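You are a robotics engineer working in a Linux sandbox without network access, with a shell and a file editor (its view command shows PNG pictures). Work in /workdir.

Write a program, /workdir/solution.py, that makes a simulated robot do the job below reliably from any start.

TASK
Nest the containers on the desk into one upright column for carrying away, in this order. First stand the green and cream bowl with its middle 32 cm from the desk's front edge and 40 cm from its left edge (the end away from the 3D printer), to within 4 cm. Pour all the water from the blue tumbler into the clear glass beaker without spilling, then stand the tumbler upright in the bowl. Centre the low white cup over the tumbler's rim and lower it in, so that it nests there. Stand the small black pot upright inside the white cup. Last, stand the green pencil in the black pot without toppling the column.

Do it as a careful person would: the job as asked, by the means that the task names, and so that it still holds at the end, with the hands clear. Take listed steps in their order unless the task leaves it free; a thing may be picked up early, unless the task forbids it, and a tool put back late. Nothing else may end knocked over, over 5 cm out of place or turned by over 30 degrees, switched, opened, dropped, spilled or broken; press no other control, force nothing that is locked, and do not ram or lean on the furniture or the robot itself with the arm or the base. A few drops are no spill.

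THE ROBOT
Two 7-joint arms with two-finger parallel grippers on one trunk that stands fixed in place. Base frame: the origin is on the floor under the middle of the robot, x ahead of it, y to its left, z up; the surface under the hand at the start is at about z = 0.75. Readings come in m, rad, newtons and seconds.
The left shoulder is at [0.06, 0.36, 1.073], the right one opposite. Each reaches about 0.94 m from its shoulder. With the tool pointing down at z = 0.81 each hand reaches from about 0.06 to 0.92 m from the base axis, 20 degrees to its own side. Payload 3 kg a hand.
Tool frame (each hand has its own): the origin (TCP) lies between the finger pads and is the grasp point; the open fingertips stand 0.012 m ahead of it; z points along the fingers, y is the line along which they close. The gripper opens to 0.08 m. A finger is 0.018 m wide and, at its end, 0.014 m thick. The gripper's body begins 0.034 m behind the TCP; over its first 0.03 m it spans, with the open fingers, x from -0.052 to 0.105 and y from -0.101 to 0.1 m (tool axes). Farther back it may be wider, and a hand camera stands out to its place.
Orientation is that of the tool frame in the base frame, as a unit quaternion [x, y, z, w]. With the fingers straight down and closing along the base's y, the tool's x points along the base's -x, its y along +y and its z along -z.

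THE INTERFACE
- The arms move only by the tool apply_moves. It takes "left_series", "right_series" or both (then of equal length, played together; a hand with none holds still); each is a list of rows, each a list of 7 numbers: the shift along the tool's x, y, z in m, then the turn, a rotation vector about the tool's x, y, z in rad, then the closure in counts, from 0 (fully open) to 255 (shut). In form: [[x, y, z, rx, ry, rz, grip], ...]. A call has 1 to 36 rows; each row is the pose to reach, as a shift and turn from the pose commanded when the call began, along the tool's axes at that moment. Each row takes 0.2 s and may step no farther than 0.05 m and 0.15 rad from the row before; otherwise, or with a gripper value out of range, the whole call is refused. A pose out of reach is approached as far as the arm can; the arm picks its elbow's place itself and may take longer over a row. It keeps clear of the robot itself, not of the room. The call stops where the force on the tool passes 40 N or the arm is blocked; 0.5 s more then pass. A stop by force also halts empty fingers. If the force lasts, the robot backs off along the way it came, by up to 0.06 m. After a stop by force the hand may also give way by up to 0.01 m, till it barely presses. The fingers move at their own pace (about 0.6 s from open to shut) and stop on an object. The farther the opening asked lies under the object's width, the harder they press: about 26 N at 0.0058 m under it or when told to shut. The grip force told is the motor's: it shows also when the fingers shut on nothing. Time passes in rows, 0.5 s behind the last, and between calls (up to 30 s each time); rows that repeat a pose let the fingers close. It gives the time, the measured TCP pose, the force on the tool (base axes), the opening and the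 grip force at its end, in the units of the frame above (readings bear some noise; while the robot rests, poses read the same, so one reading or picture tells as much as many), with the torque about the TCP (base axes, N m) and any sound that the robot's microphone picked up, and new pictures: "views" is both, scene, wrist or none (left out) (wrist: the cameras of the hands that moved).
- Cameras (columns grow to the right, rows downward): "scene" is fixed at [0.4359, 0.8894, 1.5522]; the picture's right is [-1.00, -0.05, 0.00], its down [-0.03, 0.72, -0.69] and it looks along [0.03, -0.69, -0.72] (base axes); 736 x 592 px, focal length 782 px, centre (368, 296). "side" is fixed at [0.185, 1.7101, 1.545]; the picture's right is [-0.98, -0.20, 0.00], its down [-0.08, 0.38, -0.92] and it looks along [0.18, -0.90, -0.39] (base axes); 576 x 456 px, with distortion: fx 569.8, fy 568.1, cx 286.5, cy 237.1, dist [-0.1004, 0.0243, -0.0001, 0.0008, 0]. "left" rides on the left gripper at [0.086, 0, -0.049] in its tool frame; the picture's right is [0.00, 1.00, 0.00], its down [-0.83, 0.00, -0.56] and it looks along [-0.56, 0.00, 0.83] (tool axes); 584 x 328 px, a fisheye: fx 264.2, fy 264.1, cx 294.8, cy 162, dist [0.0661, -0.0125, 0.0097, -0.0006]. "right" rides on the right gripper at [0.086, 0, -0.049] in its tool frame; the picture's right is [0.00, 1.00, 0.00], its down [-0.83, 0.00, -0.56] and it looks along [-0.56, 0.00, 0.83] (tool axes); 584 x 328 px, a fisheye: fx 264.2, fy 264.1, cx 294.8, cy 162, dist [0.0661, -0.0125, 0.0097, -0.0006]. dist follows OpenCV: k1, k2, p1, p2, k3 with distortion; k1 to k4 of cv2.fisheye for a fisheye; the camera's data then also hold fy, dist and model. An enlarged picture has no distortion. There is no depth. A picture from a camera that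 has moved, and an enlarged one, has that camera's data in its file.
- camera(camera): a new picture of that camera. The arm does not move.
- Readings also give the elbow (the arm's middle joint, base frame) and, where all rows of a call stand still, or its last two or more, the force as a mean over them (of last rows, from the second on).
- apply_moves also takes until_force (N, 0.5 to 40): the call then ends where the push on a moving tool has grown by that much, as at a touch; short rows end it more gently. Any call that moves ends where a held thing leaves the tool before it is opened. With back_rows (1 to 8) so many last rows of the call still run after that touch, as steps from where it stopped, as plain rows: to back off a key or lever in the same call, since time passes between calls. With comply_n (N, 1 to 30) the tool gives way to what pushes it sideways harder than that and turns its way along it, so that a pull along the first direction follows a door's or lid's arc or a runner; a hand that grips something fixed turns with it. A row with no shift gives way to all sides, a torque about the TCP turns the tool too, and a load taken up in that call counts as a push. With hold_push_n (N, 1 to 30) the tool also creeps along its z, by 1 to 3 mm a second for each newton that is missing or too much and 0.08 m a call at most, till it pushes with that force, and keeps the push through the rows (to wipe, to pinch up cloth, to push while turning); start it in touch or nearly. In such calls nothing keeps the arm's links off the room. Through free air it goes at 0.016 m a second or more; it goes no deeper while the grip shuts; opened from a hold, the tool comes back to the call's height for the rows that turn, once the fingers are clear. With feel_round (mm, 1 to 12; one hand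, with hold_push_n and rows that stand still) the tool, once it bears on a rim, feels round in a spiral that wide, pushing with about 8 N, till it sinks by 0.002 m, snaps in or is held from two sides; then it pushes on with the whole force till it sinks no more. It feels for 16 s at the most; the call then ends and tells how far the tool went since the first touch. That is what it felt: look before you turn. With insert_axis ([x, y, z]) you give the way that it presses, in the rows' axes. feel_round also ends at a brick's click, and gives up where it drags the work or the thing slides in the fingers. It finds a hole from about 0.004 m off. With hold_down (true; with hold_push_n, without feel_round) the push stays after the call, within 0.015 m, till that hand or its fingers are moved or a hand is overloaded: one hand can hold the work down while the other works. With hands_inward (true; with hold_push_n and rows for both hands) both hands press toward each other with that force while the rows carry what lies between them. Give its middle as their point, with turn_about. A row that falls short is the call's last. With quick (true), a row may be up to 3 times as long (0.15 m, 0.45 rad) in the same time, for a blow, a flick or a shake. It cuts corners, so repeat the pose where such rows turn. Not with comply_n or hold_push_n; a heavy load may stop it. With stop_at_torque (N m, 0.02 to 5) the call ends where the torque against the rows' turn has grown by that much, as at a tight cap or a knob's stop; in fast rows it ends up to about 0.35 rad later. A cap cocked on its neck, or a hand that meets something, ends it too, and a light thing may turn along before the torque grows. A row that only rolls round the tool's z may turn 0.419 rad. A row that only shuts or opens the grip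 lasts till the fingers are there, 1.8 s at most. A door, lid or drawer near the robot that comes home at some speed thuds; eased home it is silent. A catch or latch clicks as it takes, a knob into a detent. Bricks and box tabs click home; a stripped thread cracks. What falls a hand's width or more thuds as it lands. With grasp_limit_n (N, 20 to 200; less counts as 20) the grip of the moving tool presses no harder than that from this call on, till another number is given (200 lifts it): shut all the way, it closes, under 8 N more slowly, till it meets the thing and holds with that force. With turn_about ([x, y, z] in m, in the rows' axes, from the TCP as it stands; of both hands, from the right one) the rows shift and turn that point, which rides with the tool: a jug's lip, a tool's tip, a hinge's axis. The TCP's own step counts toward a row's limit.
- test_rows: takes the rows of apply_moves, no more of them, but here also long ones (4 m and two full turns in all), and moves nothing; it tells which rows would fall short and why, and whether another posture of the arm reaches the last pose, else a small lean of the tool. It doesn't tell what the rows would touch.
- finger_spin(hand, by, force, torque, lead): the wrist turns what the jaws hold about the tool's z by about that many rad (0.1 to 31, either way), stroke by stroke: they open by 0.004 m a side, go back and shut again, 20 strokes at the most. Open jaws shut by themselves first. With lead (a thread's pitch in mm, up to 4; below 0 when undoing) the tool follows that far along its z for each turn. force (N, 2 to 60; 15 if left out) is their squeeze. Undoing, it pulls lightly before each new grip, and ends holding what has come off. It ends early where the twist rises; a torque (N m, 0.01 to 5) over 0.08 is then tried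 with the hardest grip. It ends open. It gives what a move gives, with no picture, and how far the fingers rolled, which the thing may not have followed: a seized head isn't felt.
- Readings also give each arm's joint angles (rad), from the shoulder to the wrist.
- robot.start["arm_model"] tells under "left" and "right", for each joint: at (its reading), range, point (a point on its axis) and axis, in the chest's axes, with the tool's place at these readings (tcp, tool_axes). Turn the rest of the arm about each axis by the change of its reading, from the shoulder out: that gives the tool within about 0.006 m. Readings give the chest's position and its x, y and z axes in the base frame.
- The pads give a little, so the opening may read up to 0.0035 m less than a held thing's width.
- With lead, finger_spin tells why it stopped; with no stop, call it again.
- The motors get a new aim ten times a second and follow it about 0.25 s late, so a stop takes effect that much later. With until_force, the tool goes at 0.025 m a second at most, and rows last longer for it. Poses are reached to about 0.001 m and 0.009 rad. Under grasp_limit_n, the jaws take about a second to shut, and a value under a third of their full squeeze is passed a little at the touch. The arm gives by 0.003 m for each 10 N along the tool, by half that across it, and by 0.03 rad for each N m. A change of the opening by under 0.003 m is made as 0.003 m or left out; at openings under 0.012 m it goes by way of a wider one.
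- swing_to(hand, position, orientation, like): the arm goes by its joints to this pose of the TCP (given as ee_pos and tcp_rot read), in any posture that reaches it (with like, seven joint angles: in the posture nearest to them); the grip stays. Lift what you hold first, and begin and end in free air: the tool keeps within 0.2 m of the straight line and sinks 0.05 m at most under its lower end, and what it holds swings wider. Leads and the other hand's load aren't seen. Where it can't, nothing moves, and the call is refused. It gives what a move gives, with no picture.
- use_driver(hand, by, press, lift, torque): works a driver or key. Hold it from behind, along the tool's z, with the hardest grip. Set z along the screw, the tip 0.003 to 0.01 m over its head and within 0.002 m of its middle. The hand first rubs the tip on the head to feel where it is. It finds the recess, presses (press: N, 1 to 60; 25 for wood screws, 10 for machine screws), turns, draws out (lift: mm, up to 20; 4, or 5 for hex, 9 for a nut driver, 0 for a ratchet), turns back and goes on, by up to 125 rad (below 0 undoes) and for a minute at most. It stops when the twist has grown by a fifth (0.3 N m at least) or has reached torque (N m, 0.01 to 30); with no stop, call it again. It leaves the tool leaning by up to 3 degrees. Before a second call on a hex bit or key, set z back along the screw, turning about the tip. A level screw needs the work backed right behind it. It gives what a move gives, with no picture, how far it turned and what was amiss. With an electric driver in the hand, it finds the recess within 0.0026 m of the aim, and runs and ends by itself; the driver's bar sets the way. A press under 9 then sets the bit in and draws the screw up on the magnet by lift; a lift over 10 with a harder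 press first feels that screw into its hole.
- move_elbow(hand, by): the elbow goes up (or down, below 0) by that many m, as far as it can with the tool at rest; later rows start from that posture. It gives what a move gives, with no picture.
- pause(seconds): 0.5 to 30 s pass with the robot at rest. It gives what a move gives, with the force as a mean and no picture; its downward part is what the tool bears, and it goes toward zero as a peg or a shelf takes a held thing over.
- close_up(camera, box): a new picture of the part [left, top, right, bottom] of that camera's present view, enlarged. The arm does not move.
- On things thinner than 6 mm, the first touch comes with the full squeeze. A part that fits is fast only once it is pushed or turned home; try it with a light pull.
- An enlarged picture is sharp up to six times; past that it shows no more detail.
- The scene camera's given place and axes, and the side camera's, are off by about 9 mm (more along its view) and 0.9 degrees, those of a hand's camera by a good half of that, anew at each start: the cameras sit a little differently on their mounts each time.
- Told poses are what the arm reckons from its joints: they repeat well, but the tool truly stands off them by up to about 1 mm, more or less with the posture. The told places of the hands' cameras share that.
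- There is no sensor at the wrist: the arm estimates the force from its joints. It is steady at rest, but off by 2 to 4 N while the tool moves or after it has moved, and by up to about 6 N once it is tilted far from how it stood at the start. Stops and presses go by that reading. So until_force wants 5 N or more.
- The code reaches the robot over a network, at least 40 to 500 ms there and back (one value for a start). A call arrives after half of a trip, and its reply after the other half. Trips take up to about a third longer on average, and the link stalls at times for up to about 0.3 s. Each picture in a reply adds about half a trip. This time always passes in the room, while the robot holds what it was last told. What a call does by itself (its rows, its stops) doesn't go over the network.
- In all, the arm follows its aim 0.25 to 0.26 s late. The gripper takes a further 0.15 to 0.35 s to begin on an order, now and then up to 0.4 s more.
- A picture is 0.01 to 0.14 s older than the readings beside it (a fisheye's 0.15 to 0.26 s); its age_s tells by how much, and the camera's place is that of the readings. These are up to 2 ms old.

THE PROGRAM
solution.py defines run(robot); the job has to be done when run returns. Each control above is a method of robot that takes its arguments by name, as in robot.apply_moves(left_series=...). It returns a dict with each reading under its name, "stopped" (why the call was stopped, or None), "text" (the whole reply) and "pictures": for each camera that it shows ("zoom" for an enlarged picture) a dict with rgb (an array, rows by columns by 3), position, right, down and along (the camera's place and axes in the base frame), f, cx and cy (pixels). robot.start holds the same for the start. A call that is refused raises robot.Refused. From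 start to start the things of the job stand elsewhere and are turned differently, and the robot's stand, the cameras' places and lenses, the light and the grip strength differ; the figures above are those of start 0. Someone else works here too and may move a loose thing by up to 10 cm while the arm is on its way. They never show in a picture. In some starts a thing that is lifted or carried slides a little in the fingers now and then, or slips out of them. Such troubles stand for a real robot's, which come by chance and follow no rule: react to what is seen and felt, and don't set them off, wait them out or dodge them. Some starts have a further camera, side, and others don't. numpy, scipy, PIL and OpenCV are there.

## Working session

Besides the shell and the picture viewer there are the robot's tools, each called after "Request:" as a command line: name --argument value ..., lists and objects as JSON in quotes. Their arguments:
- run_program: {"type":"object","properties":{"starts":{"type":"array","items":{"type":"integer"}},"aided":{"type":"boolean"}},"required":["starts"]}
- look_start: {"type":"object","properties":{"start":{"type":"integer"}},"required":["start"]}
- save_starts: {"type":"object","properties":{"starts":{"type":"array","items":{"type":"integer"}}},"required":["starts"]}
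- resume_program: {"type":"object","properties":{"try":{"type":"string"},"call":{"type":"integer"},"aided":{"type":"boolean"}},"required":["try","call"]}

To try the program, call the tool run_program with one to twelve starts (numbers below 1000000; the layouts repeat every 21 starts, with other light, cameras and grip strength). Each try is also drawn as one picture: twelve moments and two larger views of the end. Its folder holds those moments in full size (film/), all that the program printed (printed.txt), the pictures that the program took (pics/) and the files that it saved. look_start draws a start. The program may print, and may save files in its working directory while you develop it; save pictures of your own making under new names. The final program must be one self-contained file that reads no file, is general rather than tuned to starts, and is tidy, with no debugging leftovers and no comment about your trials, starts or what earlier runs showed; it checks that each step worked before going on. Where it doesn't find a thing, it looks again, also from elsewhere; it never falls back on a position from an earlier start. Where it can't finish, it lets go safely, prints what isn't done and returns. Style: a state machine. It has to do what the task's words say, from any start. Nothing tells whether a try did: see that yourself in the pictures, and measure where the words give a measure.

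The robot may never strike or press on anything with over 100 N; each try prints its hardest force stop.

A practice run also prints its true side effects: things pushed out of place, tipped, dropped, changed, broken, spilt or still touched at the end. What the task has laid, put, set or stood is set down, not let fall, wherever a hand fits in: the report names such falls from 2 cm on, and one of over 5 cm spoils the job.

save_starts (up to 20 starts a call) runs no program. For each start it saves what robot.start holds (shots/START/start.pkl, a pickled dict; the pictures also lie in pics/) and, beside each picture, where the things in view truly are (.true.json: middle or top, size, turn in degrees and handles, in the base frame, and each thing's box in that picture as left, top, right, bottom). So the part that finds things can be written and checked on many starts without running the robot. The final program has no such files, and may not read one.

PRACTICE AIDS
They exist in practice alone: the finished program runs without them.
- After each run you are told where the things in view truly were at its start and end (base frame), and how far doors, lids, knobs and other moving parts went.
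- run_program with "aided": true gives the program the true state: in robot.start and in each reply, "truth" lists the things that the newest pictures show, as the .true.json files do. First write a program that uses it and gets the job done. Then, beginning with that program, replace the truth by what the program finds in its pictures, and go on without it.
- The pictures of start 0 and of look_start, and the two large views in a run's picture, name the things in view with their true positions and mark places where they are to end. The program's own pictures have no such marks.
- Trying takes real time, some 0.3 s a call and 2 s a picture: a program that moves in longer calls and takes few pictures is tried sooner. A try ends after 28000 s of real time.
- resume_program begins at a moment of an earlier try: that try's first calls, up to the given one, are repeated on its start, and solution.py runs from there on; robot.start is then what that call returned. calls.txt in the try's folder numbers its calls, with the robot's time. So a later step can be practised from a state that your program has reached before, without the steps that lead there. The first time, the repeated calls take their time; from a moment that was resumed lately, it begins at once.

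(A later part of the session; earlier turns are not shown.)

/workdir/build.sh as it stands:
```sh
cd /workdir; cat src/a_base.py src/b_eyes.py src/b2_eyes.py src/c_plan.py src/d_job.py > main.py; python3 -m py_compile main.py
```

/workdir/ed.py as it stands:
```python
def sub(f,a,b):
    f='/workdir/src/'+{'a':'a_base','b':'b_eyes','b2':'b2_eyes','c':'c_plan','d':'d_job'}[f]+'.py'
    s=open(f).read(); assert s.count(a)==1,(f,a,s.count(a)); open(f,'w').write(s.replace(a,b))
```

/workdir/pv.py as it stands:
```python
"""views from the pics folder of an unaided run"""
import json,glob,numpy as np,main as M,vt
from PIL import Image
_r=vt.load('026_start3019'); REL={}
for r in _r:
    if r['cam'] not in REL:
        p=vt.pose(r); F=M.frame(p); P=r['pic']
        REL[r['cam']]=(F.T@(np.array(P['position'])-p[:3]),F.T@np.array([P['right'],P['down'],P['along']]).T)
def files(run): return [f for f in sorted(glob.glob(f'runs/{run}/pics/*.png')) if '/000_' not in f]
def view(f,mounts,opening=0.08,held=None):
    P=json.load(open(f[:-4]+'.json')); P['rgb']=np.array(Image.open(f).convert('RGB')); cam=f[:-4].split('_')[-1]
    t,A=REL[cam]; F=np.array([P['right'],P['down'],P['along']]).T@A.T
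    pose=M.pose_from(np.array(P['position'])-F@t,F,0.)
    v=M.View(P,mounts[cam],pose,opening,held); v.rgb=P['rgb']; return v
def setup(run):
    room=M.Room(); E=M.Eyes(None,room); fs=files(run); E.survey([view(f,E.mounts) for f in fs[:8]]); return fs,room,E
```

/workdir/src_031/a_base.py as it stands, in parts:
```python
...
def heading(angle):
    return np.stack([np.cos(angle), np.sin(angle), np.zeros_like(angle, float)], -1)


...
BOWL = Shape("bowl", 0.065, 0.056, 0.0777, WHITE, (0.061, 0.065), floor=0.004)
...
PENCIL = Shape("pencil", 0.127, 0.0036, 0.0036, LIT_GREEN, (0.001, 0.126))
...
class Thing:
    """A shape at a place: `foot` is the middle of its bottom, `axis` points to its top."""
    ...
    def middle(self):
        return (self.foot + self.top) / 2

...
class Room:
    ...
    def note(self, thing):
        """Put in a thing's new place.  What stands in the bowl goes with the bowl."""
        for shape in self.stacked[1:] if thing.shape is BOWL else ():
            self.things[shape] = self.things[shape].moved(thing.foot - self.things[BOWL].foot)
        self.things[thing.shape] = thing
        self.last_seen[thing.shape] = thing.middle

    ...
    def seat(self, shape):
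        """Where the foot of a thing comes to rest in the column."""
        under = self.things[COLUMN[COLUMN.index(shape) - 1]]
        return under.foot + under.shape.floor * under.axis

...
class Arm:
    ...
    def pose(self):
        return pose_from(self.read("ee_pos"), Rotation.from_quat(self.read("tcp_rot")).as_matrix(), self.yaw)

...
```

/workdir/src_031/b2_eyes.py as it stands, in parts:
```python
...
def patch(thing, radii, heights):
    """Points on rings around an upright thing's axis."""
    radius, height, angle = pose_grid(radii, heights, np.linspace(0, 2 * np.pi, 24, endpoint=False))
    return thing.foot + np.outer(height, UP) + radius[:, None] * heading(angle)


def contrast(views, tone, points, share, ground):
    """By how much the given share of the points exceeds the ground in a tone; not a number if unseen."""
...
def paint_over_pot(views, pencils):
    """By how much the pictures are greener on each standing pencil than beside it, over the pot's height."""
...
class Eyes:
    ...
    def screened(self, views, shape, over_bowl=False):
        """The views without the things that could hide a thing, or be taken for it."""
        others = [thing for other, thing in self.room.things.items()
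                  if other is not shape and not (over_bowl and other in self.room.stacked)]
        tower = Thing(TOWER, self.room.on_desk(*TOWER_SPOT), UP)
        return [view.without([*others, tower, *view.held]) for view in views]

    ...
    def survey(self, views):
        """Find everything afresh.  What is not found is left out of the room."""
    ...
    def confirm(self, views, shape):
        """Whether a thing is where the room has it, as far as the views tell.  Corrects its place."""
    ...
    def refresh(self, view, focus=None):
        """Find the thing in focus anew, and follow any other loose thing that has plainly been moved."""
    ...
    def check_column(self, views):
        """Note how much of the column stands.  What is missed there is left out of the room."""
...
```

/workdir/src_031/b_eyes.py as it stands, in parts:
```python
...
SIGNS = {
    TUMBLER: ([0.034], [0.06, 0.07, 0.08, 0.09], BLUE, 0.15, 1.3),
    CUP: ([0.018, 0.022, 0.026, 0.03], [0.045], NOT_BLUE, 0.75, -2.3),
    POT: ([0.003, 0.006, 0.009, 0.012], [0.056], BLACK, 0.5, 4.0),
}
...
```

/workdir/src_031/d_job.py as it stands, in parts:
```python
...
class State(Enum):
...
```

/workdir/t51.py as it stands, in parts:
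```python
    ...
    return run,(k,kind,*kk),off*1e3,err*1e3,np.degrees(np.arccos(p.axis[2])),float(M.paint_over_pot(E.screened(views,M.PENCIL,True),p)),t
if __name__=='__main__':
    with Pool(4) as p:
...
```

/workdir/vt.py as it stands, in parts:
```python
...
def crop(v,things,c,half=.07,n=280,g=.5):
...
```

View /workdir/o.png

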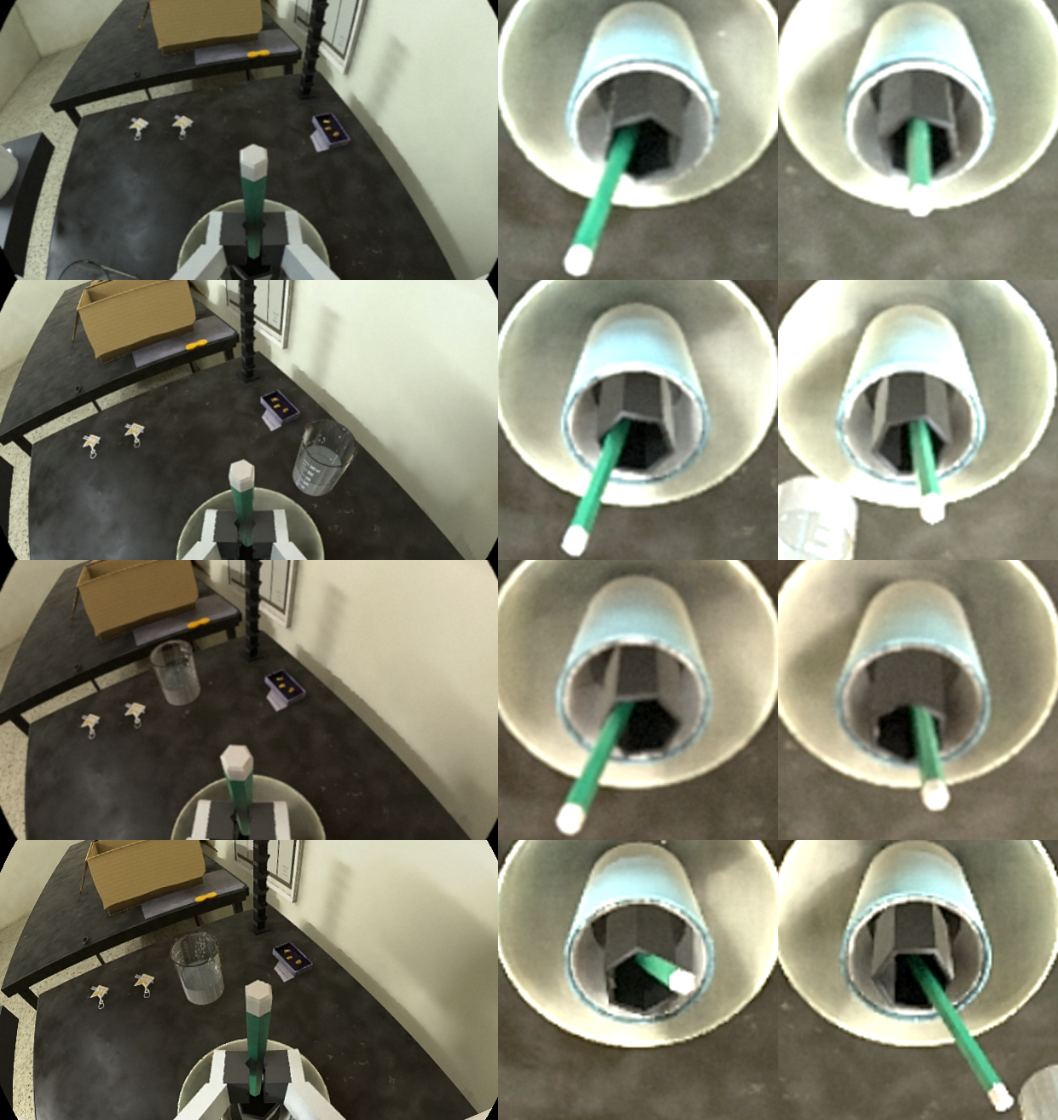

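```bash
cd /workdir && cat > t54.py <<'E'
"""replay the program's eyes on the pictures of an unaided run, from the tumbler's placing on"""
import pv,vt,sys,json,re,glob,os,numpy as np,main as M,cv2,pickle
from multiprocessing import Pool
def one(run):
    fs,room,E=pv.setup(run); V=[pv.view(f,E.mounts) for f in fs]
    k=next((i for i,v in enumerate(V[:-1]) if i>20 and abs(v.pose[2]-1.03)<.003 and abs(v.pose[4])<.02 and abs(V[i+1].pose[2]-1.03)<.003),None)
    if k is None: return run+' none'
    c=V[k].pose[:3]+.05*M.heading(V[k].pose[3]); c[2]=.75
    room.things={s:t for s,t in room.things.items() if s in (M.BEAKER,M.BOTTLE)}; room.things[M.BOWL]=M.Thing(M.BOWL,c,M.UP); room.stacked=[M.BOWL]
    views=V[k:k+2]
    for v in views: E.refresh(v,M.BOWL)
    g=M.greenest; got=[]; M.greenest=lambda *a: got.append(g(*a)) or got[-1]
    sh=M.shows_in; sg=[]
    def s(views,thing,bowl):
        radii,heights,tone,share,least=M.SIGNS[thing.shape]; sg.append(round(float(M.contrast(views,tone,M.patch(thing,radii,heights),share,M.patch(bowl,[.05,.06,.07],[M.BOWL.height]))-least),1)); return True
    M.shows_in=s; E.check_column(views); M.greenest=g; M.shows_in=sh; p=got[0]
    d=room.things[M.POT].foot+.75*.058*M.UP-p.foot; off=np.linalg.norm(d-d[2]/p.axis[2]*p.axis)
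    return f"{run} margins {sg} off {off*1e3:.1f} lean {np.degrees(np.arccos(p.axis[2])):.0f} paint {M.paint_over_pot(E.screened(views,M.PENCIL,True),p):.2f} tum-bowl {((room.things[M.TUMBLER].foot-room.things[M.BOWL].foot)[:2]*1e3).round()}"
if __name__=='__main__':
    with Pool(4) as p:
        for o in p.imap(one,sorted(os.path.basename(d) for d in glob.glob(sys.argv[1]))): print(o)
E
OMP_NUM_THREADS=1 python t54.py 'runs/031_*'
```

```text
031_start5000 margins [1.2, 1.7, 8.0] off 8.3 lean 25 paint 0.69 tum-bowl [ 2. -2.]
031_start5001 margins [1.2, 1.8, 4.7] off 13.4 lean 9 paint 0.54 tum-bowl [ 0. -2.]
031_start5002 margins [1.3, 1.6, 7.3] off 2.9 lean 28 paint 0.78 tum-bowl [ 0. -1.]
031_start5003 margins [1.2, 1.8, 7.6] off 8.4 lean 11 paint 0.62 tum-bowl [ 0. -0.]
031_start5004 margins [1.2, 1.5, 8.2] off 3.2 lean 29 paint 0.75 tum-bowl [2. 1.]
031_start5005 margins [0.9, 1.8, 6.3] off 5.0 lean 31 paint 0.58 tum-bowl [1. 1.]
031_start5006 margins [1.1, 1.6, 7.7] off 2.9 lean 24 paint 0.77 tum-bowl [-0.  1.]
031_start5007 margins [1.0, 1.9, 6.2] off 4.4 lean 13 paint 0.76 tum-bowl [-0.  1.]
031_start5008 margins [1.2, 1.6, 4.1] off 3.2 lean 29 paint 0.74 tum-bowl [-1.  3.]
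031_start5009 margins [1.0, 1.8, 4.9] off 7.6 lean 32 paint 0.73 tum-bowl [1. 0.]
031_start5010 margins [1.2, 1.7, 3.3] off 9.0 lean 32 paint 0.66 tum-bowl [-4. -1.]
031_start5011 margins [1.2, 1.8, 8.1] off 5.1 lean 27 paint 0.64 tum-bowl [-0. -1.]
```

```bash
cd /workdir && cat > t55.py <<'E'
import pv,vt,numpy as np,main as M,cv2
run='031_start5011'; fs,room,E=pv.setup(run); V=[pv.view(f,E.mounts) for f in fs]; k=47; views=V[k:k+2]
base={s:t for s,t in room.things.items() if s in (M.BEAKER,M.BOTTLE)}; rng=np.random.default_rng(0); rows=[]
for i in range(8):
    room.things=dict(base); room.things[M.BOWL]=M.Thing(M.BOWL,np.array([.622,.054,.75]),M.UP); room.stacked=[M.BOWL]
    for v in views: E.refresh(v,M.BOWL)
    room.note(M.Thing(M.TUMBLER,room.seat(M.TUMBLER)+[*rng.normal(0,.0015,2),0],M.UP)); room.stacked.append(M.TUMBLER)
    E.check_column(views); p=room.things.get(M.PENCIL); pot=room.things.get(M.POT)
    if p is None: print(i,'none',[s.name for s in room.stacked]); continue
    d=pot.foot+.75*.058*M.UP-p.foot; off=np.linalg.norm(d-d[2]/p.axis[2]*p.axis)
    print(i,pot.foot.round(4),p.foot.round(3),p.axis.round(2),round(off*1e3,1),M.paint_over_pot(E.screened(views,M.PENCIL,True),p).round(2),len(room.stacked))
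    if len(room.stacked)<5 and not rows: rows=[vt.crop(v,[p],pot.top,half=.06,g=.8) for v in views]
if rows: cv2.imwrite('o.png',np.hstack(rows))
print([ (f.split('/')[-1][:3],v.pose[:3].round(3).tolist(),np.degrees(v.pose[3:5]).round().tolist()) for f,v in list(zip(fs,V))[57:64]])
E
python t55.py
```

```text
0 [0.6219 0.0547 0.807 ] [0.633 0.041 0.811] [-0.21  0.4   0.89] 4.3 0.64 5
1 [0.6227 0.0551 0.807 ] [0.634 0.039 0.811] [-0.21  0.41  0.89] 3.1 0.64 5
2 [0.6209 0.0555 0.807 ] [0.633 0.041 0.811] [-0.21  0.4   0.89] 4.0 0.64 5
3 [0.6237 0.0563 0.807 ] [0.638 0.058 0.811] [-0.27  0.21  0.94] 11.2 0.57 5
4 [0.6207 0.053  0.807 ] [0.632 0.04  0.811] [-0.2   0.41  0.89] 5.5 0.65 5
5 [0.6208 0.055  0.807 ] [0.633 0.039 0.811] [-0.21  0.41  0.89] 4.0 0.64 5
6 [0.6182 0.0546 0.807 ] [0.635 0.04  0.811] [-0.22  0.41  0.89] 7.4 0.64 5
7 [0.6199 0.0538 0.807 ] [0.632 0.04  0.811] [-0.19  0.41  0.89] 5.2 0.64 5
[('182', [0.61, 0.081, 1.003], [149.0, -25.0]), ('185', [0.61, 0.08, 0.942], [150.0, -25.0]), ('188', [0.61, 0.08, 0.904], [149.0, -25.0]), ('190', [0.61, 0.08, 0.903], [149.0, -25.0]), ('192', [0.611, 0.08, 0.981], [149.0, -25.0]), ('194', [0.621, 0.053, 0.983], [150.0, -7.0]), ('210', [0.431, 0.19, 1.121], [0.0, -20.0])]
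```

```bash
cd /workdir && cat > e8.py <<'E'
from ed import sub
sub('b2','''It is part of the column if it leans inside the pot."""''','''It is part of the column if it runs inside the pot."""''')
sub('b2','''            if not found.upright and np.linalg.norm(''','''            if np.linalg.norm(''')
sub('b2','''        for shape in [shape for shape in room.things if shape not in room.stacked[1:]]:
            if room.things[shape].fallen or not self.confirm(views, shape):
''','''        for shape in [shape for shape in room.things if shape not in room.stacked[1:]]:
            thing = room.things[shape]
            if thing.fallen or (shape is PENCIL and thing.stands) or not self.confirm(views, shape):
''')
sub('d','''        else:
            return State.INSPECT
''','''        else:
            return State.DONE
''')
E
python e8.py && sh build.sh && cat > t56.py <<'E'
"""second opinion: surveys after the inspection in unaided runs"""
import pv,vt,sys,numpy as np,main as M
from multiprocessing import Pool
def one(a):
    run,c=a; fs,room,E=pv.setup(run); V=[pv.view(f,E.mounts) for f in fs]; out=[]
    ks=[i for i in range(20,len(V)-7) if all(v.pose[2]>1.09 for v in V[i:i+8]) and (V[i-1].pose[2]<1.09 or False)]
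    ks=[k+8*j for k in ks for j in range(6) if k+8*j+8<=len(V) and all(v.pose[2]>1.09 for v in V[k+8*j:k+8*j+8]) and all(v.pose[2]>1.09 for v in V[k:k+8*j])]
    base={s:t for s,t in room.things.items() if s in (M.BEAKER,M.BOTTLE)}
    for k in ks[:3]:
        room.things=dict(base); room.things[M.BOWL]=M.Thing(M.BOWL,np.array([*c,.75]),M.UP); room.stacked=[M.BOWL]; room.last_seen={M.POT:np.array([*c,.85]),M.CUP:np.array([*c,.85])}
        for s in M.CONTAINERS: room.note(M.Thing(s,room.seat(s),M.UP)); room.stacked.append(s)
        room.things[M.PENCIL]=M.Thing(M.PENCIL,room.seat(M.PENCIL),M.UP)
        sh=M.shows_in; sg=[]
        def s(views,thing,bowl):
            radii,heights,tone,share,least=M.SIGNS[thing.shape]; sg.append(round(float(M.contrast(views,tone,M.patch(thing,radii,heights),share,M.patch(bowl,[.05,.06,.07],[M.BOWL.height]))-least),1)); return sg[-1]>0
        M.shows_in=s; views=V[k:k+8]; E.survey(views); M.shows_in=sh; p=room.things.get(M.PENCIL)
        if p is None or M.POT not in room.stacked: out.append(f'{run} {k} {sg} none'); continue
        d=room.things[M.POT].foot+.75*.058*M.UP-p.foot; off=np.linalg.norm(d-d[2]/p.axis[2]*p.axis)
        out.append(f"{run} {k} {sg} stacked {len(room.stacked)} off {off*1e3:.1f} lean {np.degrees(np.arccos(p.axis[2])):.0f} axis {p.axis.round(2)} mid {p.middle.round(3)} paint {M.paint_over_pot(E.screened(views,M.PENCIL,True),p):.2f}")
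    return '\n'.join(out)
if __name__=='__main__':
    with Pool(4) as p:
        for o in p.imap(one,[('031_start5001',(.62,.103)),('031_start5003',(.635,.049)),('031_start5007',(.723,.099)),('031_start5011',(.622,.054))]): print(o)
E
OMP_NUM_THREADS=1 python t56.py
```

```text
031_start5001 55 [0.7, 1.7, 7.7] stacked 5 off 9.4 lean 9 axis [-0.11 -0.1   0.99] mid [0.613 0.094 0.874] paint 0.41
031_start5003 48 [1.0, 1.8, 9.4] stacked 5 off 5.4 lean 11 axis [-0.18 -0.08  0.98] mid [0.626 0.045 0.873] paint 0.54
031_start5003 56 [1.6, 1.7, 7.4] stacked 5 off 6.3 lean 14 axis [-0.17 -0.17  0.97] mid [0.624 0.046 0.873] paint 0.49
031_start5003 64 [1.3, 1.7, 8.4] stacked 5 off 5.1 lean 17 axis [-0.24 -0.16  0.96] mid [0.625 0.042 0.872] paint 0.49
031_start5007 50 [1.9, 1.6, 2.5] stacked 5 off 3.8 lean 12 axis [-0.18 -0.1   0.98] mid [0.715 0.098 0.873] paint 0.60
031_start5007 58 [1.9, 1.6, 2.0] stacked 5 off 5.6 lean 11 axis [-0.15 -0.11  0.98] mid [0.714 0.097 0.873] paint 0.60
031_start5007 66 [2.0, 1.6, 2.5] stacked 5 off 2.3 lean 13 axis [-0.21 -0.07  0.97] mid [0.716 0.096 0.873] paint 0.64
031_start5011 49 [0.7, 1.7, 7.7] stacked 5 off 5.3 lean 26 axis [-0.17  0.41  0.9 ] mid [0.62  0.066 0.868] paint 0.56
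031_start5011 63 [1.0, 1.1, 5.3] stacked 4 off 20.0 lean 22 axis [-0.35  0.11  0.93] mid [0.622 0.074 0.87 ] paint 0.46
031_start5011 77 [0.7, 1.5, 8.2] stacked 4 off nan lean 90 axis [1.   0.03 0.  ] mid [0.599 0.184 0.754] paint 0.45/workdir/t56.py:18: RuntimeWarning: divide by zero encountered in scalar divide
  d=room.things[M.POT].foot+.75*.058*M.UP-p.foot; off=np.linalg.norm(d-d[2]/p.axis[2]*p.axis)
/workdir/t56.py:18: RuntimeWarning: invalid value encountered in multiply
  d=room.things[M.POT].foot+.75*.058*M.UP-p.foot; off=np.linalg.norm(d-d[2]/p.axis[2]*p.axis)
```

```bash
cd /workdir && ls && wc -l src/* main.py solution.py && grep -n "PAINTED\|PAINT_OVER_POT\|BESIDE_POT" src/*
```

```text
__pycache__
build.sh
cache_pen.py
dbg1.py
dbg2.py
dbg3.py
dbg4.py
dbg5.py
dev.py
drop.py
e1.py
e2.py
e3.py
e4.py
e5.py
e6.py
e7.py
e8.py
ed.py
fall.py
fitik.py
last2.py
lg.sh
main.py
mont.py
o.png
ov.py
ov2.py
ovl.py
pen.pkl
pics
pv.py
ref.pkl
ref0.pkl
runs
sheet.py
shim.py
shots
sim.py
simall.sh
slides.pkl
sm.py
solution.py
solution_024.py
solution_031.py
src
src_024
src_029
src_031
src_old1
src_old2
src_old3
src_old4
start0
t1.py
t10.py
t11.py
t12.py
t13.py
t14.py
t15.py
t16.py
t17.py
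t18.py
t19.py
t2.py
t20.py
t21.py
t22.py
t23.py
t24.py
t25.py
t26.py
t27.py
t28.py
t29.py
t3.py
t30.py
t31.py
t32.py
t33.py
t34.py
t35.py
t36.py
t37.py
t38.py
t39.py
t4.py
t40.py
t41.py
t42.py
t43.py
t44.py
t45.pkl
t45.py
t46.py
t47.py
t48.py
t49.py
t5.py
t50.pkl
t50.py
t51.pkl
t51.py
t52.py
t53.py
t54.py
t55.py
t56.py
t6.py
t7.py
t8.py
t9.py
tab.py
tab2.py
tidy3.py
tri.py
tum.pkl
v
v3019.png
vt.py
wrap1.py
wrap2.py
   523 src/a_base.py
   365 src/b2_eyes.py
   209 src/b_eyes.py
   259 src/c_plan.py
   468 src/d_job.py
  1824 main.py
  1823 solution.py
  5471 total
src/b2_eyes.py:106:    return view.project(line[np.argmin(np.nancumsum(np.clip(green, 0, 2 * PAINTED) - PAINTED))])[1]
src/b2_eyes.py:112:    line = pencils.foot[..., None, :] + PAINT_OVER_POT[:, None] * axes
src/b2_eyes.py:116:        left, *middle, right = np.clip(view.greenness(line + across), 0, 2 * PAINTED)
src/b2_eyes.py:119:    return np.nansum(ridges, -1) / np.maximum(np.isfinite(ridges).sum(-1), len(PAINT_OVER_POT) / 2)
src/b2_eyes.py:128:        low, high = foot + PAINT_OVER_POT[[0, -1], None, None] * axis + step * shifts
src/b2_eyes.py:141:    row = as_taken.project(taken.foot + UNPAINTED * taken.axis)[1] + paint_end(view) - paint_end(as_taken)
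src/b2_eyes.py:142:    return min(swings, key=lambda swung: abs(view.project(swung.foot + UNPAINTED * swung.axis)[1] - row))
src/b2_eyes.py:303:            return paint_over_pot(screened, nearby) > PAINTED
src/b2_eyes.py:348:        if paint_over_pot(views, found) > PAINTED:
src/b2_eyes.py:351:            if np.linalg.norm(to_pot - to_pot[2] / found.axis[2] * found.axis) < BESIDE_POT:
src/b_eyes.py:19:UNPAINTED = 0.01
src/b_eyes.py:20:PAINT_OVER_POT = np.linspace(0.064, 0.112, 13)
src/b_eyes.py:21:PAINTED = 0.4
src/b_eyes.py:22:BESIDE_POT = 0.016
```

```bash
cd /workdir && cat src/d_job.py
```

```text
# --------------------------------------------------------------------------------------------
# The job

class State(Enum):
    SURVEY = auto()
    MAKE_ROOM = auto()
    PLACE_BOWL = auto()
    POUR = auto()
    STAND_TUMBLER = auto()
    NEST_CUP = auto()
    STAND_POT = auto()
    STAND_PENCIL = auto()
    INSPECT = auto()
    STAND_UP = auto()
    RECOVER = auto()
    DONE = auto()
    GIVE_UP = auto()


STACKING = {TUMBLER: State.STAND_TUMBLER, CUP: State.NEST_CUP, POT: State.STAND_POT, PENCIL: State.STAND_PENCIL}
MOST_STEPS = 50
MOST_SETBACKS = 6
MOST_REGRIPS = 3
MOST_SLIDE = 0.009
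MOST_SWING = 0.02
TOUCH = 7.0
EARLY_TOUCH = 0.025
HIGH = 1.04

# Views of the desk for the left hand, which the right hand mirrors, and shifts for looking from elsewhere.
SURVEY_POSES = poses_at([(0.47, 0.22, 1.11), (0.56, 0.24, 1.10), (0.56, 0.22, 1.10), (0.52, 0.18, 1.10)],
                        np.radians([0, 0, -90, -175]), np.radians([-20, 0, -20, -14]))
SURVEY_MIRROR = 0.17
SURVEY_SHIFTS = np.array([(0, 0, 0), (0.04, -0.04, 0), (-0.04, -0.03, 0.01)])


class Job:
    """The state machine.  Each state's method gives the next state or raises a Setback.
    A search that is left with nothing to choose from counts as a setback too."""

    def __init__(self, robot):
        self.link = Link(robot)
        self.arms = [Arm(self.link, "left"), Arm(self.link, "right")]
        self.room = Room()
        self.eyes = Eyes(self.link, self.room)
        self.planner = Planner(self.room)
        self.poured = False
        self.spilt = False
        self.surveys = 0
        self.regrips = Counter()

    def run(self):
        steps = {
            State.SURVEY: self.survey,
            State.MAKE_ROOM: self.make_room,
            State.PLACE_BOWL: self.place_bowl,
            State.POUR: self.pour,
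            State.STAND_TUMBLER: lambda: self.stack(TUMBLER),
            State.NEST_CUP: lambda: self.stack(CUP),
            State.STAND_POT: lambda: self.stack(POT),
            State.STAND_PENCIL: lambda: self.stack(PENCIL),
            State.INSPECT: self.inspect,
            State.STAND_UP: self.stand_up,
            State.RECOVER: self.recover,
        }
        state, setbacks = State.SURVEY, Counter()
        for _ in range(MOST_STEPS):
            print(state.name)
            if state not in steps:
                break
            try:
                state = steps[state]()
            except (Setback, LookupError, ValueError) as setback:
                print(f"  setback: {setback}")
                setbacks[state] += 1
                state = State.RECOVER if setbacks[state] < MOST_SETBACKS else State.GIVE_UP
        for arm in self.arms:
            with suppress(Setback):
                self.let_go(arm)
                self.park(arm)
        self.report()

    def next_state(self):
        """The first step of the job that is not done yet, if its things have been found."""
        if self.fallen():
            return State.STAND_UP
        if BOWL not in self.room.stacked:
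            state, needs = State.PLACE_BOWL, [BOWL]
        elif not self.poured:
            state, needs = State.POUR, [TUMBLER, BEAKER]
        elif len(self.room.stacked) < len(COLUMN):
            shape = COLUMN[len(self.room.stacked)]
            state, needs = STACKING[shape], [shape]
        else:
            return State.DONE
        at_hand = [*self.room.things, *[arm.held.shape for arm in self.arms if arm.held]]
        return state if all(shape in at_hand for shape in needs) else State.GIVE_UP

    def fallen(self):
        return [shape for shape, thing in self.room.things.items() if thing.fallen]

    def report(self):
        undone = []
        if self.room.corner is None or not self.room.bowl_is_placed():
            undone.append("the bowl is not at its place")
        if self.spilt or not self.poured:
            undone.append("the water is spilt" if self.spilt else "the water is not poured")
        undone += [f"the {shape.name} is not in the column" for shape in STACKING if shape not in self.room.stacked]
        print(f"Not done: {'; '.join(undone)}." if undone else "The column stands.")

    # ---- states

    def survey(self):
        """Look over the desk with both hands, and again from elsewhere while something is missing."""
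        for _ in SURVEY_SHIFTS:
            poses = shifted(SURVEY_POSES, SURVEY_SHIFTS[self.surveys % len(SURVEY_SHIFTS)])
            mirrored = shifted(poses * [1, -1, 1, -1, 1, 1], [0, SURVEY_MIRROR, 0])
            self.surveys += 1
            views = []
            for arm in self.arms:
                self.clear_for(arm)
                self.rise(arm)
                arm.aim_opening(FULL_OPENING)
                for pose in poses if arm.side == "left" else mirrored:
                    arm.go(pose, FREE)
                    views.append(self.eyes.look(arm))
            self.eyes.survey(views)
            if all(shape in self.room.things for shape in (*COLUMN, BEAKER)):
                break
        return self.next_state()

    def make_room(self):
        """Set aside a thing that stands on the bowl's place."""
        self.set_aside(self.in_the_way(self.bowl_place())[0])
        return State.PLACE_BOWL

    def place_bowl(self):
        foot = self.bowl_place()
        if self.in_the_way(foot):
            return State.MAKE_ROOM
        arm = self.take(BOWL, lambda arm, held: self.planner.standing_costs(arm, held, foot))
        self.put_on_desk(arm, self.bowl_place)
        if not self.room.bowl_is_placed():
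            raise Setback("the bowl is not at its place")
        self.room.stacked = [BOWL]
        return self.next_state()

    def pour(self):
        arm = self.take(TUMBLER, self.planner.pouring_costs,
                        lambda arm, held: self.planner.standing_costs(arm, held, self.room.seat(TUMBLER)))
        for _ in range(4):
            beaker = self.room.things[BEAKER]
            paths, costs = self.planner.pours(arm, arm.held)
            order = self.planner.ranked(arm, paths[:, 0], costs, "pour")
            swerve, yaw = divmod(order[self.travel(arm, paths[order, 0], BRIMFUL)], len(YAWS))
            self.eyes.refresh(self.check_grip(arm), BEAKER)
            if self.room.things[BEAKER].distance_to(beaker) < 0.006:
                break
        else:
            raise Setback("the beaker does not stay where it was seen")
        self.tip(arm, pouring_paths(arm.held, self.room.things[BEAKER], YAWS, SWERVES[swerve])[yaw])
        self.check_width(arm, arm.held)
        if shows_water(self.eyes.look(arm)):
            raise Setback("there is water left in the tumbler")
        self.poured = True
        return self.next_state()

    def stack(self, shape):
        """Put the next thing into the column."""
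        def seat():
            if shape is TUMBLER and not self.room.bowl_is_placed():
                raise Setback("the bowl is no longer at its place")
            return self.room.seat(shape)

        arm = self.take(shape, lambda arm, held: self.planner.standing_costs(arm, held, seat()))
        left = self.put(arm, seat, over=self.room.stacked)
        if shape is PENCIL:
            self.room.note(left)
            self.room.stacked.append(PENCIL)
            return State.INSPECT
        view = self.eyes.look(arm)
        self.eyes.refresh(view, BOWL)
        if not self.eyes.seek_in_column([view], shape):
            raise Setback(f"the {shape.name} is not seen in the column")
        return self.next_state()

    def inspect(self):
        """Look at the finished column from two sides, which shows where the pencil went."""
        arm = max(self.arms, key=lambda arm: arm.pose[0])
        arm.aim_opening(FULL_OPENING)
        views = []
        for yaws in np.outer([1, -1], np.radians([50, 70, 30])) * np.copysign(1, arm.pose[3]):
            self.travel(arm, poses_at(self.room.things[BOWL].foot + 0.28 * UP - 0.05 * heading(yaws), yaws, 0.0), FREE)
            views.append(self.eyes.look(arm))
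            self.eyes.refresh(views[-1], BOWL)
        self.eyes.check_column(views)
        if len(self.room.stacked) < len(COLUMN):
            raise Setback("the column is not seen whole")
        return State.DONE

    def stand_up(self):
        """Bring a fallen container to a free place.  Where one grip can't right it, it is laid on its side first."""
        shape = self.fallen()[0]
        self.spilt |= shape is TUMBLER and not self.poured
        self.set_aside(shape)
        return State.SURVEY

    def recover(self):
        for arm in self.arms:
            self.let_go(arm)
        return State.SURVEY

    # ---- places

    def bowl_place(self):
        """The place asked for, or up to 15 mm beside it where that leaves more room."""
        x, y = pose_grid(*[np.linspace(-0.015, 0.015, 7)] * 2)
        feet = self.room.on_desk(BOWL_SPOT[0] + x, BOWL_SPOT[1] + y)
        room = np.minimum(self.room.gap(as_spheres(feet), [BOWL]) - BOWL.rim_radius, 0.025)
        off = np.hypot(x, y)
        if room[off <= 0.015].max() < 0.014:
            return self.room.on_desk(*BOWL_SPOT)
        return feet[np.argmax(np.where(off <= 0.015, room - 0.3 * off, -1))]

    def in_the_way(self, foot):
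        """The things of the column that a bowl standing at `foot` would come too near."""
        bowl = np.array([[*foot, BOWL.rim_radius]])
        return [shape for shape in COLUMN[1:]
                if self.room.gap(bowl, [other for other in self.room.things if other is not shape]) < 0.013]

    def room_at(self, feet, shape):
        """The gap that a thing would have around it at each place; none where the desk is not bare."""
        radius = shape.rim_radius + 0.005
        usable = self.room.within_desk(feet, radius) & is_bare(self.eyes.overview, feet, radius)
        return np.where(usable, self.room.gap(as_spheres(feet), [shape]) - shape.rim_radius, 0.0)

    def free_place(self, shape):
        """A spot on the desk, near the thing and well clear of all else and of the bowl's place."""
        feet = self.room.on_desk(*pose_grid(np.arange(0.09, 0.40, 0.015), np.arange(-0.62, -0.1, 0.015)))
        from_bowl = np.linalg.norm(feet - self.room.on_desk(*BOWL_SPOT), axis=1) - BOWL.rim_radius - shape.rim_radius
        room = np.minimum(self.room_at(feet, shape), from_bowl)
        if room.max() < 0.025:
            raise Setback(f"there is no free place for the {shape.name}")
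        thing = self.room.things[shape]
        worth = np.minimum(room, 0.06 if thing.upright else 0.11) - 0.15 * np.linalg.norm(feet - thing.foot, axis=1)
        return feet[np.argmax(np.where(room >= 0.025, worth, -1))]

    # ---- moving an arm

    def travel(self, arm, goals, pace):
        """Go to the first of the goals that has a clear way, and give its index.
        The tumbler could knock things over if it slid unnoticed, so its grip is checked on the way."""
        for index, goal in enumerate(np.array(goals, float)[:8]):
            way = self.planner.way(arm, goal)
            if way is not None:
                *first, last = legs(way, arm.pose[2]) if arm.held and arm.held.shape is TUMBLER else [way]
                for leg in first:
                    arm.go(leg, pace)
                    self.check_grip(arm)
                arm.go(last, pace)
                return index
        raise Setback(f"the {arm.side} arm has no clear way")

    def rise(self, arm):
        """Bring a hand to the free air over the desk."""
        if arm.parked:
            arm.go(arm.gate, FREE)
        elif arm.pose[2] < HIGH:
            unwound = [0.42, 0.09 + 0.19 * arm.outward, 1.08, 0, 0, 0]
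            self.travel(arm, [unwound, raised(arm.pose, 1.08 - arm.pose[2])], FREE)

    def park(self, arm):
        if not arm.parked:
            self.rise(arm)
            arm.go(np.array([arm.gate, arm.rest]), FREE)

    def clear_for(self, arm):
        for other in self.arms:
            if other is not arm:
                self.park(other)

    # ---- taking

    def approach(self, shape, stages):
        """Bring an open hand to just over a thing, looking on the way.  Gives the arm and the grip."""
        for _ in range(5):
            planned = dict(self.room.things)
            arm, pose = self.planner.best_grip(self.arms, planned[shape], stages)
            self.clear_for(arm)
            arm.aim_opening(grips(planned[shape])[1])
            self.travel(arm, [raised(pose, HOVER)], FREE)
            for height in (0.038, None):
                self.eyes.refresh(self.eyes.look(arm), shape)
                if any(self.room.things[other].distance_to(thing) > 0.012 for other, thing in planned.items()):
                    arm.go(raised(arm.pose, pose[2] + HOVER - arm.pose[2]), CARRY)
                    break
                poses, _ = grips(self.room.things[shape])
                pose = min(poses, key=lambda grip: np.linalg.norm(grip - pose), default=pose)
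                if height is None:
                    return arm, pose
                arm.go(raised(pose, height), CARRY)
        raise Setback(f"the {shape.name} does not stay where it was seen")

    def take(self, shape, *stages):
        """Grip a thing and lift it just off the desk, unless it is held already.  Gives the arm."""
        for arm in self.arms:
            if arm.held:
                return arm
        arm, pose = self.approach(shape, stages)
        planned = self.room.things[shape]
        arm.go(raised(pose, 0.033), CREEP)
        if arm.glide(pose, CREEP, until_force=TOUCH + 2) and arm.pose[2] > pose[2] + 0.002:
            raise Setback(f"the fingers met something on the way down to the {shape.name}")
        self.eyes.refresh(self.eyes.look(arm), shape)
        if self.room.things[shape].distance_to(planned) > 0.007:
            raise Setback(f"the {shape.name} is no longer between the fingers")
        arm.set_opening(0)
        self.check_width(arm, self.room.things[shape].in_tool(arm.pose))
        arm.held = as_held(self.room.things.pop(shape), arm.pose)
        if shape is not BOWL:
            arm.held = arm.held.moved(-arm.held.middle * [0, 1, 0])
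        arm.as_taken = self.eyes.look(arm)
        out = -frame(arm.pose)[:, 2] if planned.fallen else UP
        arm.go(shifted(arm.pose, first_lift(planned) * out / out[2]), CREEP)
        self.check_grip(arm)
        return arm

    @staticmethod
    def holds(arm, held):
        """Whether the fingers stand as far apart as the thing between them is wide."""
        width = held.shape.height if abs(held.axis[1]) > 0.7 else 2 * held.shape.rim_radius
        least, most = (EMPTY_GRIP, 0.012) if held.shape is BOWL else (0.8 * width - 0.002, 1.1 * width + 0.005)
        return least < arm.width < most

    def check_width(self, arm, held):
        if not self.holds(arm, held):
            raise Setback(f"the {held.shape.name} is not between the fingers")

    def check_grip(self, arm):
        """See that the held thing still sits well in the fingers.  Gives the picture."""
        self.check_width(arm, arm.held)
        view = self.eyes.look(arm)
        seen = as_slid(view)
        if seen.distance_to(view.held[0]) > MOST_SLIDE:
            self.note_slip(arm, seen.in_tool(view.pose))
        return view

    def note_slip(self, arm, held):
        """Go by how the thing sits now.  If it has moved far, it is to be set down and taken afresh."""
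        moved, arm.held = held.distance_to(arm.held), held
        if moved > (MOST_SWING if held.shape is PENCIL else MOST_SLIDE):
            self.regrips[held.shape] += 1
            if self.regrips[held.shape] <= MOST_REGRIPS:
                raise Setback(f"the {held.shape.name} slid in the fingers")

    # ---- pouring and putting

    def tip(self, arm, path):
        """Tip the tumbler along the path, let it drain, and right it the same way."""
        beaker = self.room.things[BEAKER]
        try:
            arm.go(path[:DRY_POSES], POURING)
            self.eyes.refresh(self.eyes.look(arm), BEAKER)
            if self.room.things[BEAKER].distance_to(beaker) > 0.012:
                raise Setback("the beaker is no longer under the tumbler's lip")
            arm.go(path[DRY_POSES:], POURING)
            self.link.call("pause", seconds=6.0)
        finally:
            self.link.call("pause", seconds=1.0)
            if self.holds(arm, arm.held):
                arm.go(path[np.argmin(np.linalg.norm(path - arm.pose, axis=1))::-1], BRIMFUL)

    def put(self, arm, foot, over=()):
        """Stand the held thing with its foot at the point that the function `foot` gives,
        coming down from above the things `over`.  Gives the thing as it is left."""
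        shape = arm.held.shape
        pace = BRIMFUL if shape is TUMBLER and not self.poured else CARRY
        clear = max([self.room.things[other].top[2] - foot()[2] for other in over], default=0.0)
        for _ in range(4):
            planned = foot()
            goals = raised(standing_poses(arm.held, planned, YAWS), clear + CARRY_HEIGHT)
            costs = self.planner.standing_costs(arm, arm.held, planned)
            order = self.planner.ranked(arm, goals, costs, f"stand the {shape.name}")
            yaw = YAWS[order[self.travel(arm, goals[order], pace)]]
            self.check_width(arm, arm.held)
            view = self.eyes.look(arm)
            if shape is PENCIL:
                self.note_slip(arm, as_swung(view, arm.as_taken).in_tool(view.pose))
            self.eyes.refresh(view, BOWL if over else None)
            if np.linalg.norm(foot() - planned) < 0.008:
                break
        else:
            raise Setback(f"the place for the {shape.name} does not stay where it was seen")
        seated = standing_poses(arm.held, foot(), np.array([yaw]))[0]
        arm.go(raised(seated, clear + 0.014), CREEP)
        lowest = raised(seated, -0.004)
        if TUMBLER in over:
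            lowest[2] = max(lowest[2], self.room.things[TUMBLER].top[2] + 0.001 + tip_depth(seated[4]))
        arm.glide(lowest, CREEP, until_force=TOUCH)
        if arm.width > EMPTY_GRIP and arm.pose[2] > max(lowest[2], seated[2]) + EARLY_TOUCH:
            arm.go(raised(seated, clear + CARRY_HEIGHT), CREEP)
            raise Setback(f"the {shape.name} met something on the way down")
        self.check_width(arm, arm.held)
        left = arm.held.in_base(seated)
        self.release(arm)
        return left

    def put_on_desk(self, arm, foot):
        left = self.put(arm, foot)
        self.room.note(left)
        self.eyes.refresh(self.eyes.look(arm), left.shape)

    def set_aside(self, shape):
        foot = self.free_place(shape)
        arm = self.take(shape, lambda arm, held: self.planner.standing_costs(arm, held, foot))
        self.put_on_desk(arm, lambda: foot)

    def part_with(self, arm):
        """Note that the hand's thing is no longer held, and where it left.  Gives its shape."""
        shape, arm.held = arm.held.shape, None
        self.room.last_seen[shape] = arm.pose[:3]
        return shape

    def release(self, arm):
        """Open the fingers and draw the hand back."""
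        shape = self.part_with(arm)
        arm.set_opening(0.04 if shape is BOWL else arm.width + 0.018)
        pose = arm.pose
        if shape is PENCIL:
            pose = shifted(pose, -0.05 * frame(pose)[:, 2])
        arm.go(np.array([pose, raised(pose, 0.03)]), CREEP)
        arm.go(raised(pose, 0.085), CARRY)

    def set_down(self, arm):
        """Set the held thing down where it is if the desk is free there, or else where it was taken."""
        def lowered(pose):
            return raised(pose, -height_over_desk(carried(pose, arm.held.spheres())))

        thing, taken, taken_at = arm.held.in_base(lowered(arm.pose)), arm.as_taken.held[0], arm.as_taken.pose
        if not (thing.upright and thing.shape is not PENCIL and self.room_at(thing.foot[None], thing.shape)[0] > 0.005):
            sunk = max(lowered(taken_at)[2] - taken_at[2], 0)
            way = self.planner.way(arm, raised(taken_at, first_lift(taken) + sunk))
            if way is not None:
                arm.go(way, BRIMFUL)
                if thing.shape is PENCIL:
                    arm.held = taken.in_tool(taken_at)  # the desk turns it level again
        arm.glide(raised(lowered(arm.pose), -0.004), CREEP, until_force=TOUCH)
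        self.release(arm)

    def let_go(self, arm):
        """Set down whatever the hand still holds, open it and lift it clear."""
        if arm.pose[2] > HIGH and not arm.held:
            return
        self.link.call("pause", seconds=1.0)
        if arm.held and arm.width > EMPTY_GRIP:
            self.set_down(arm)
            return
        if arm.held:
            self.part_with(arm)
        if arm.closure == SHUT and arm.width > EMPTY_GRIP:
            arm.set_opening(arm.width + 0.018)
        arm.go(raised(arm.pose, 0.06), CARRY)


def run(robot):
    Job(robot).run()
```

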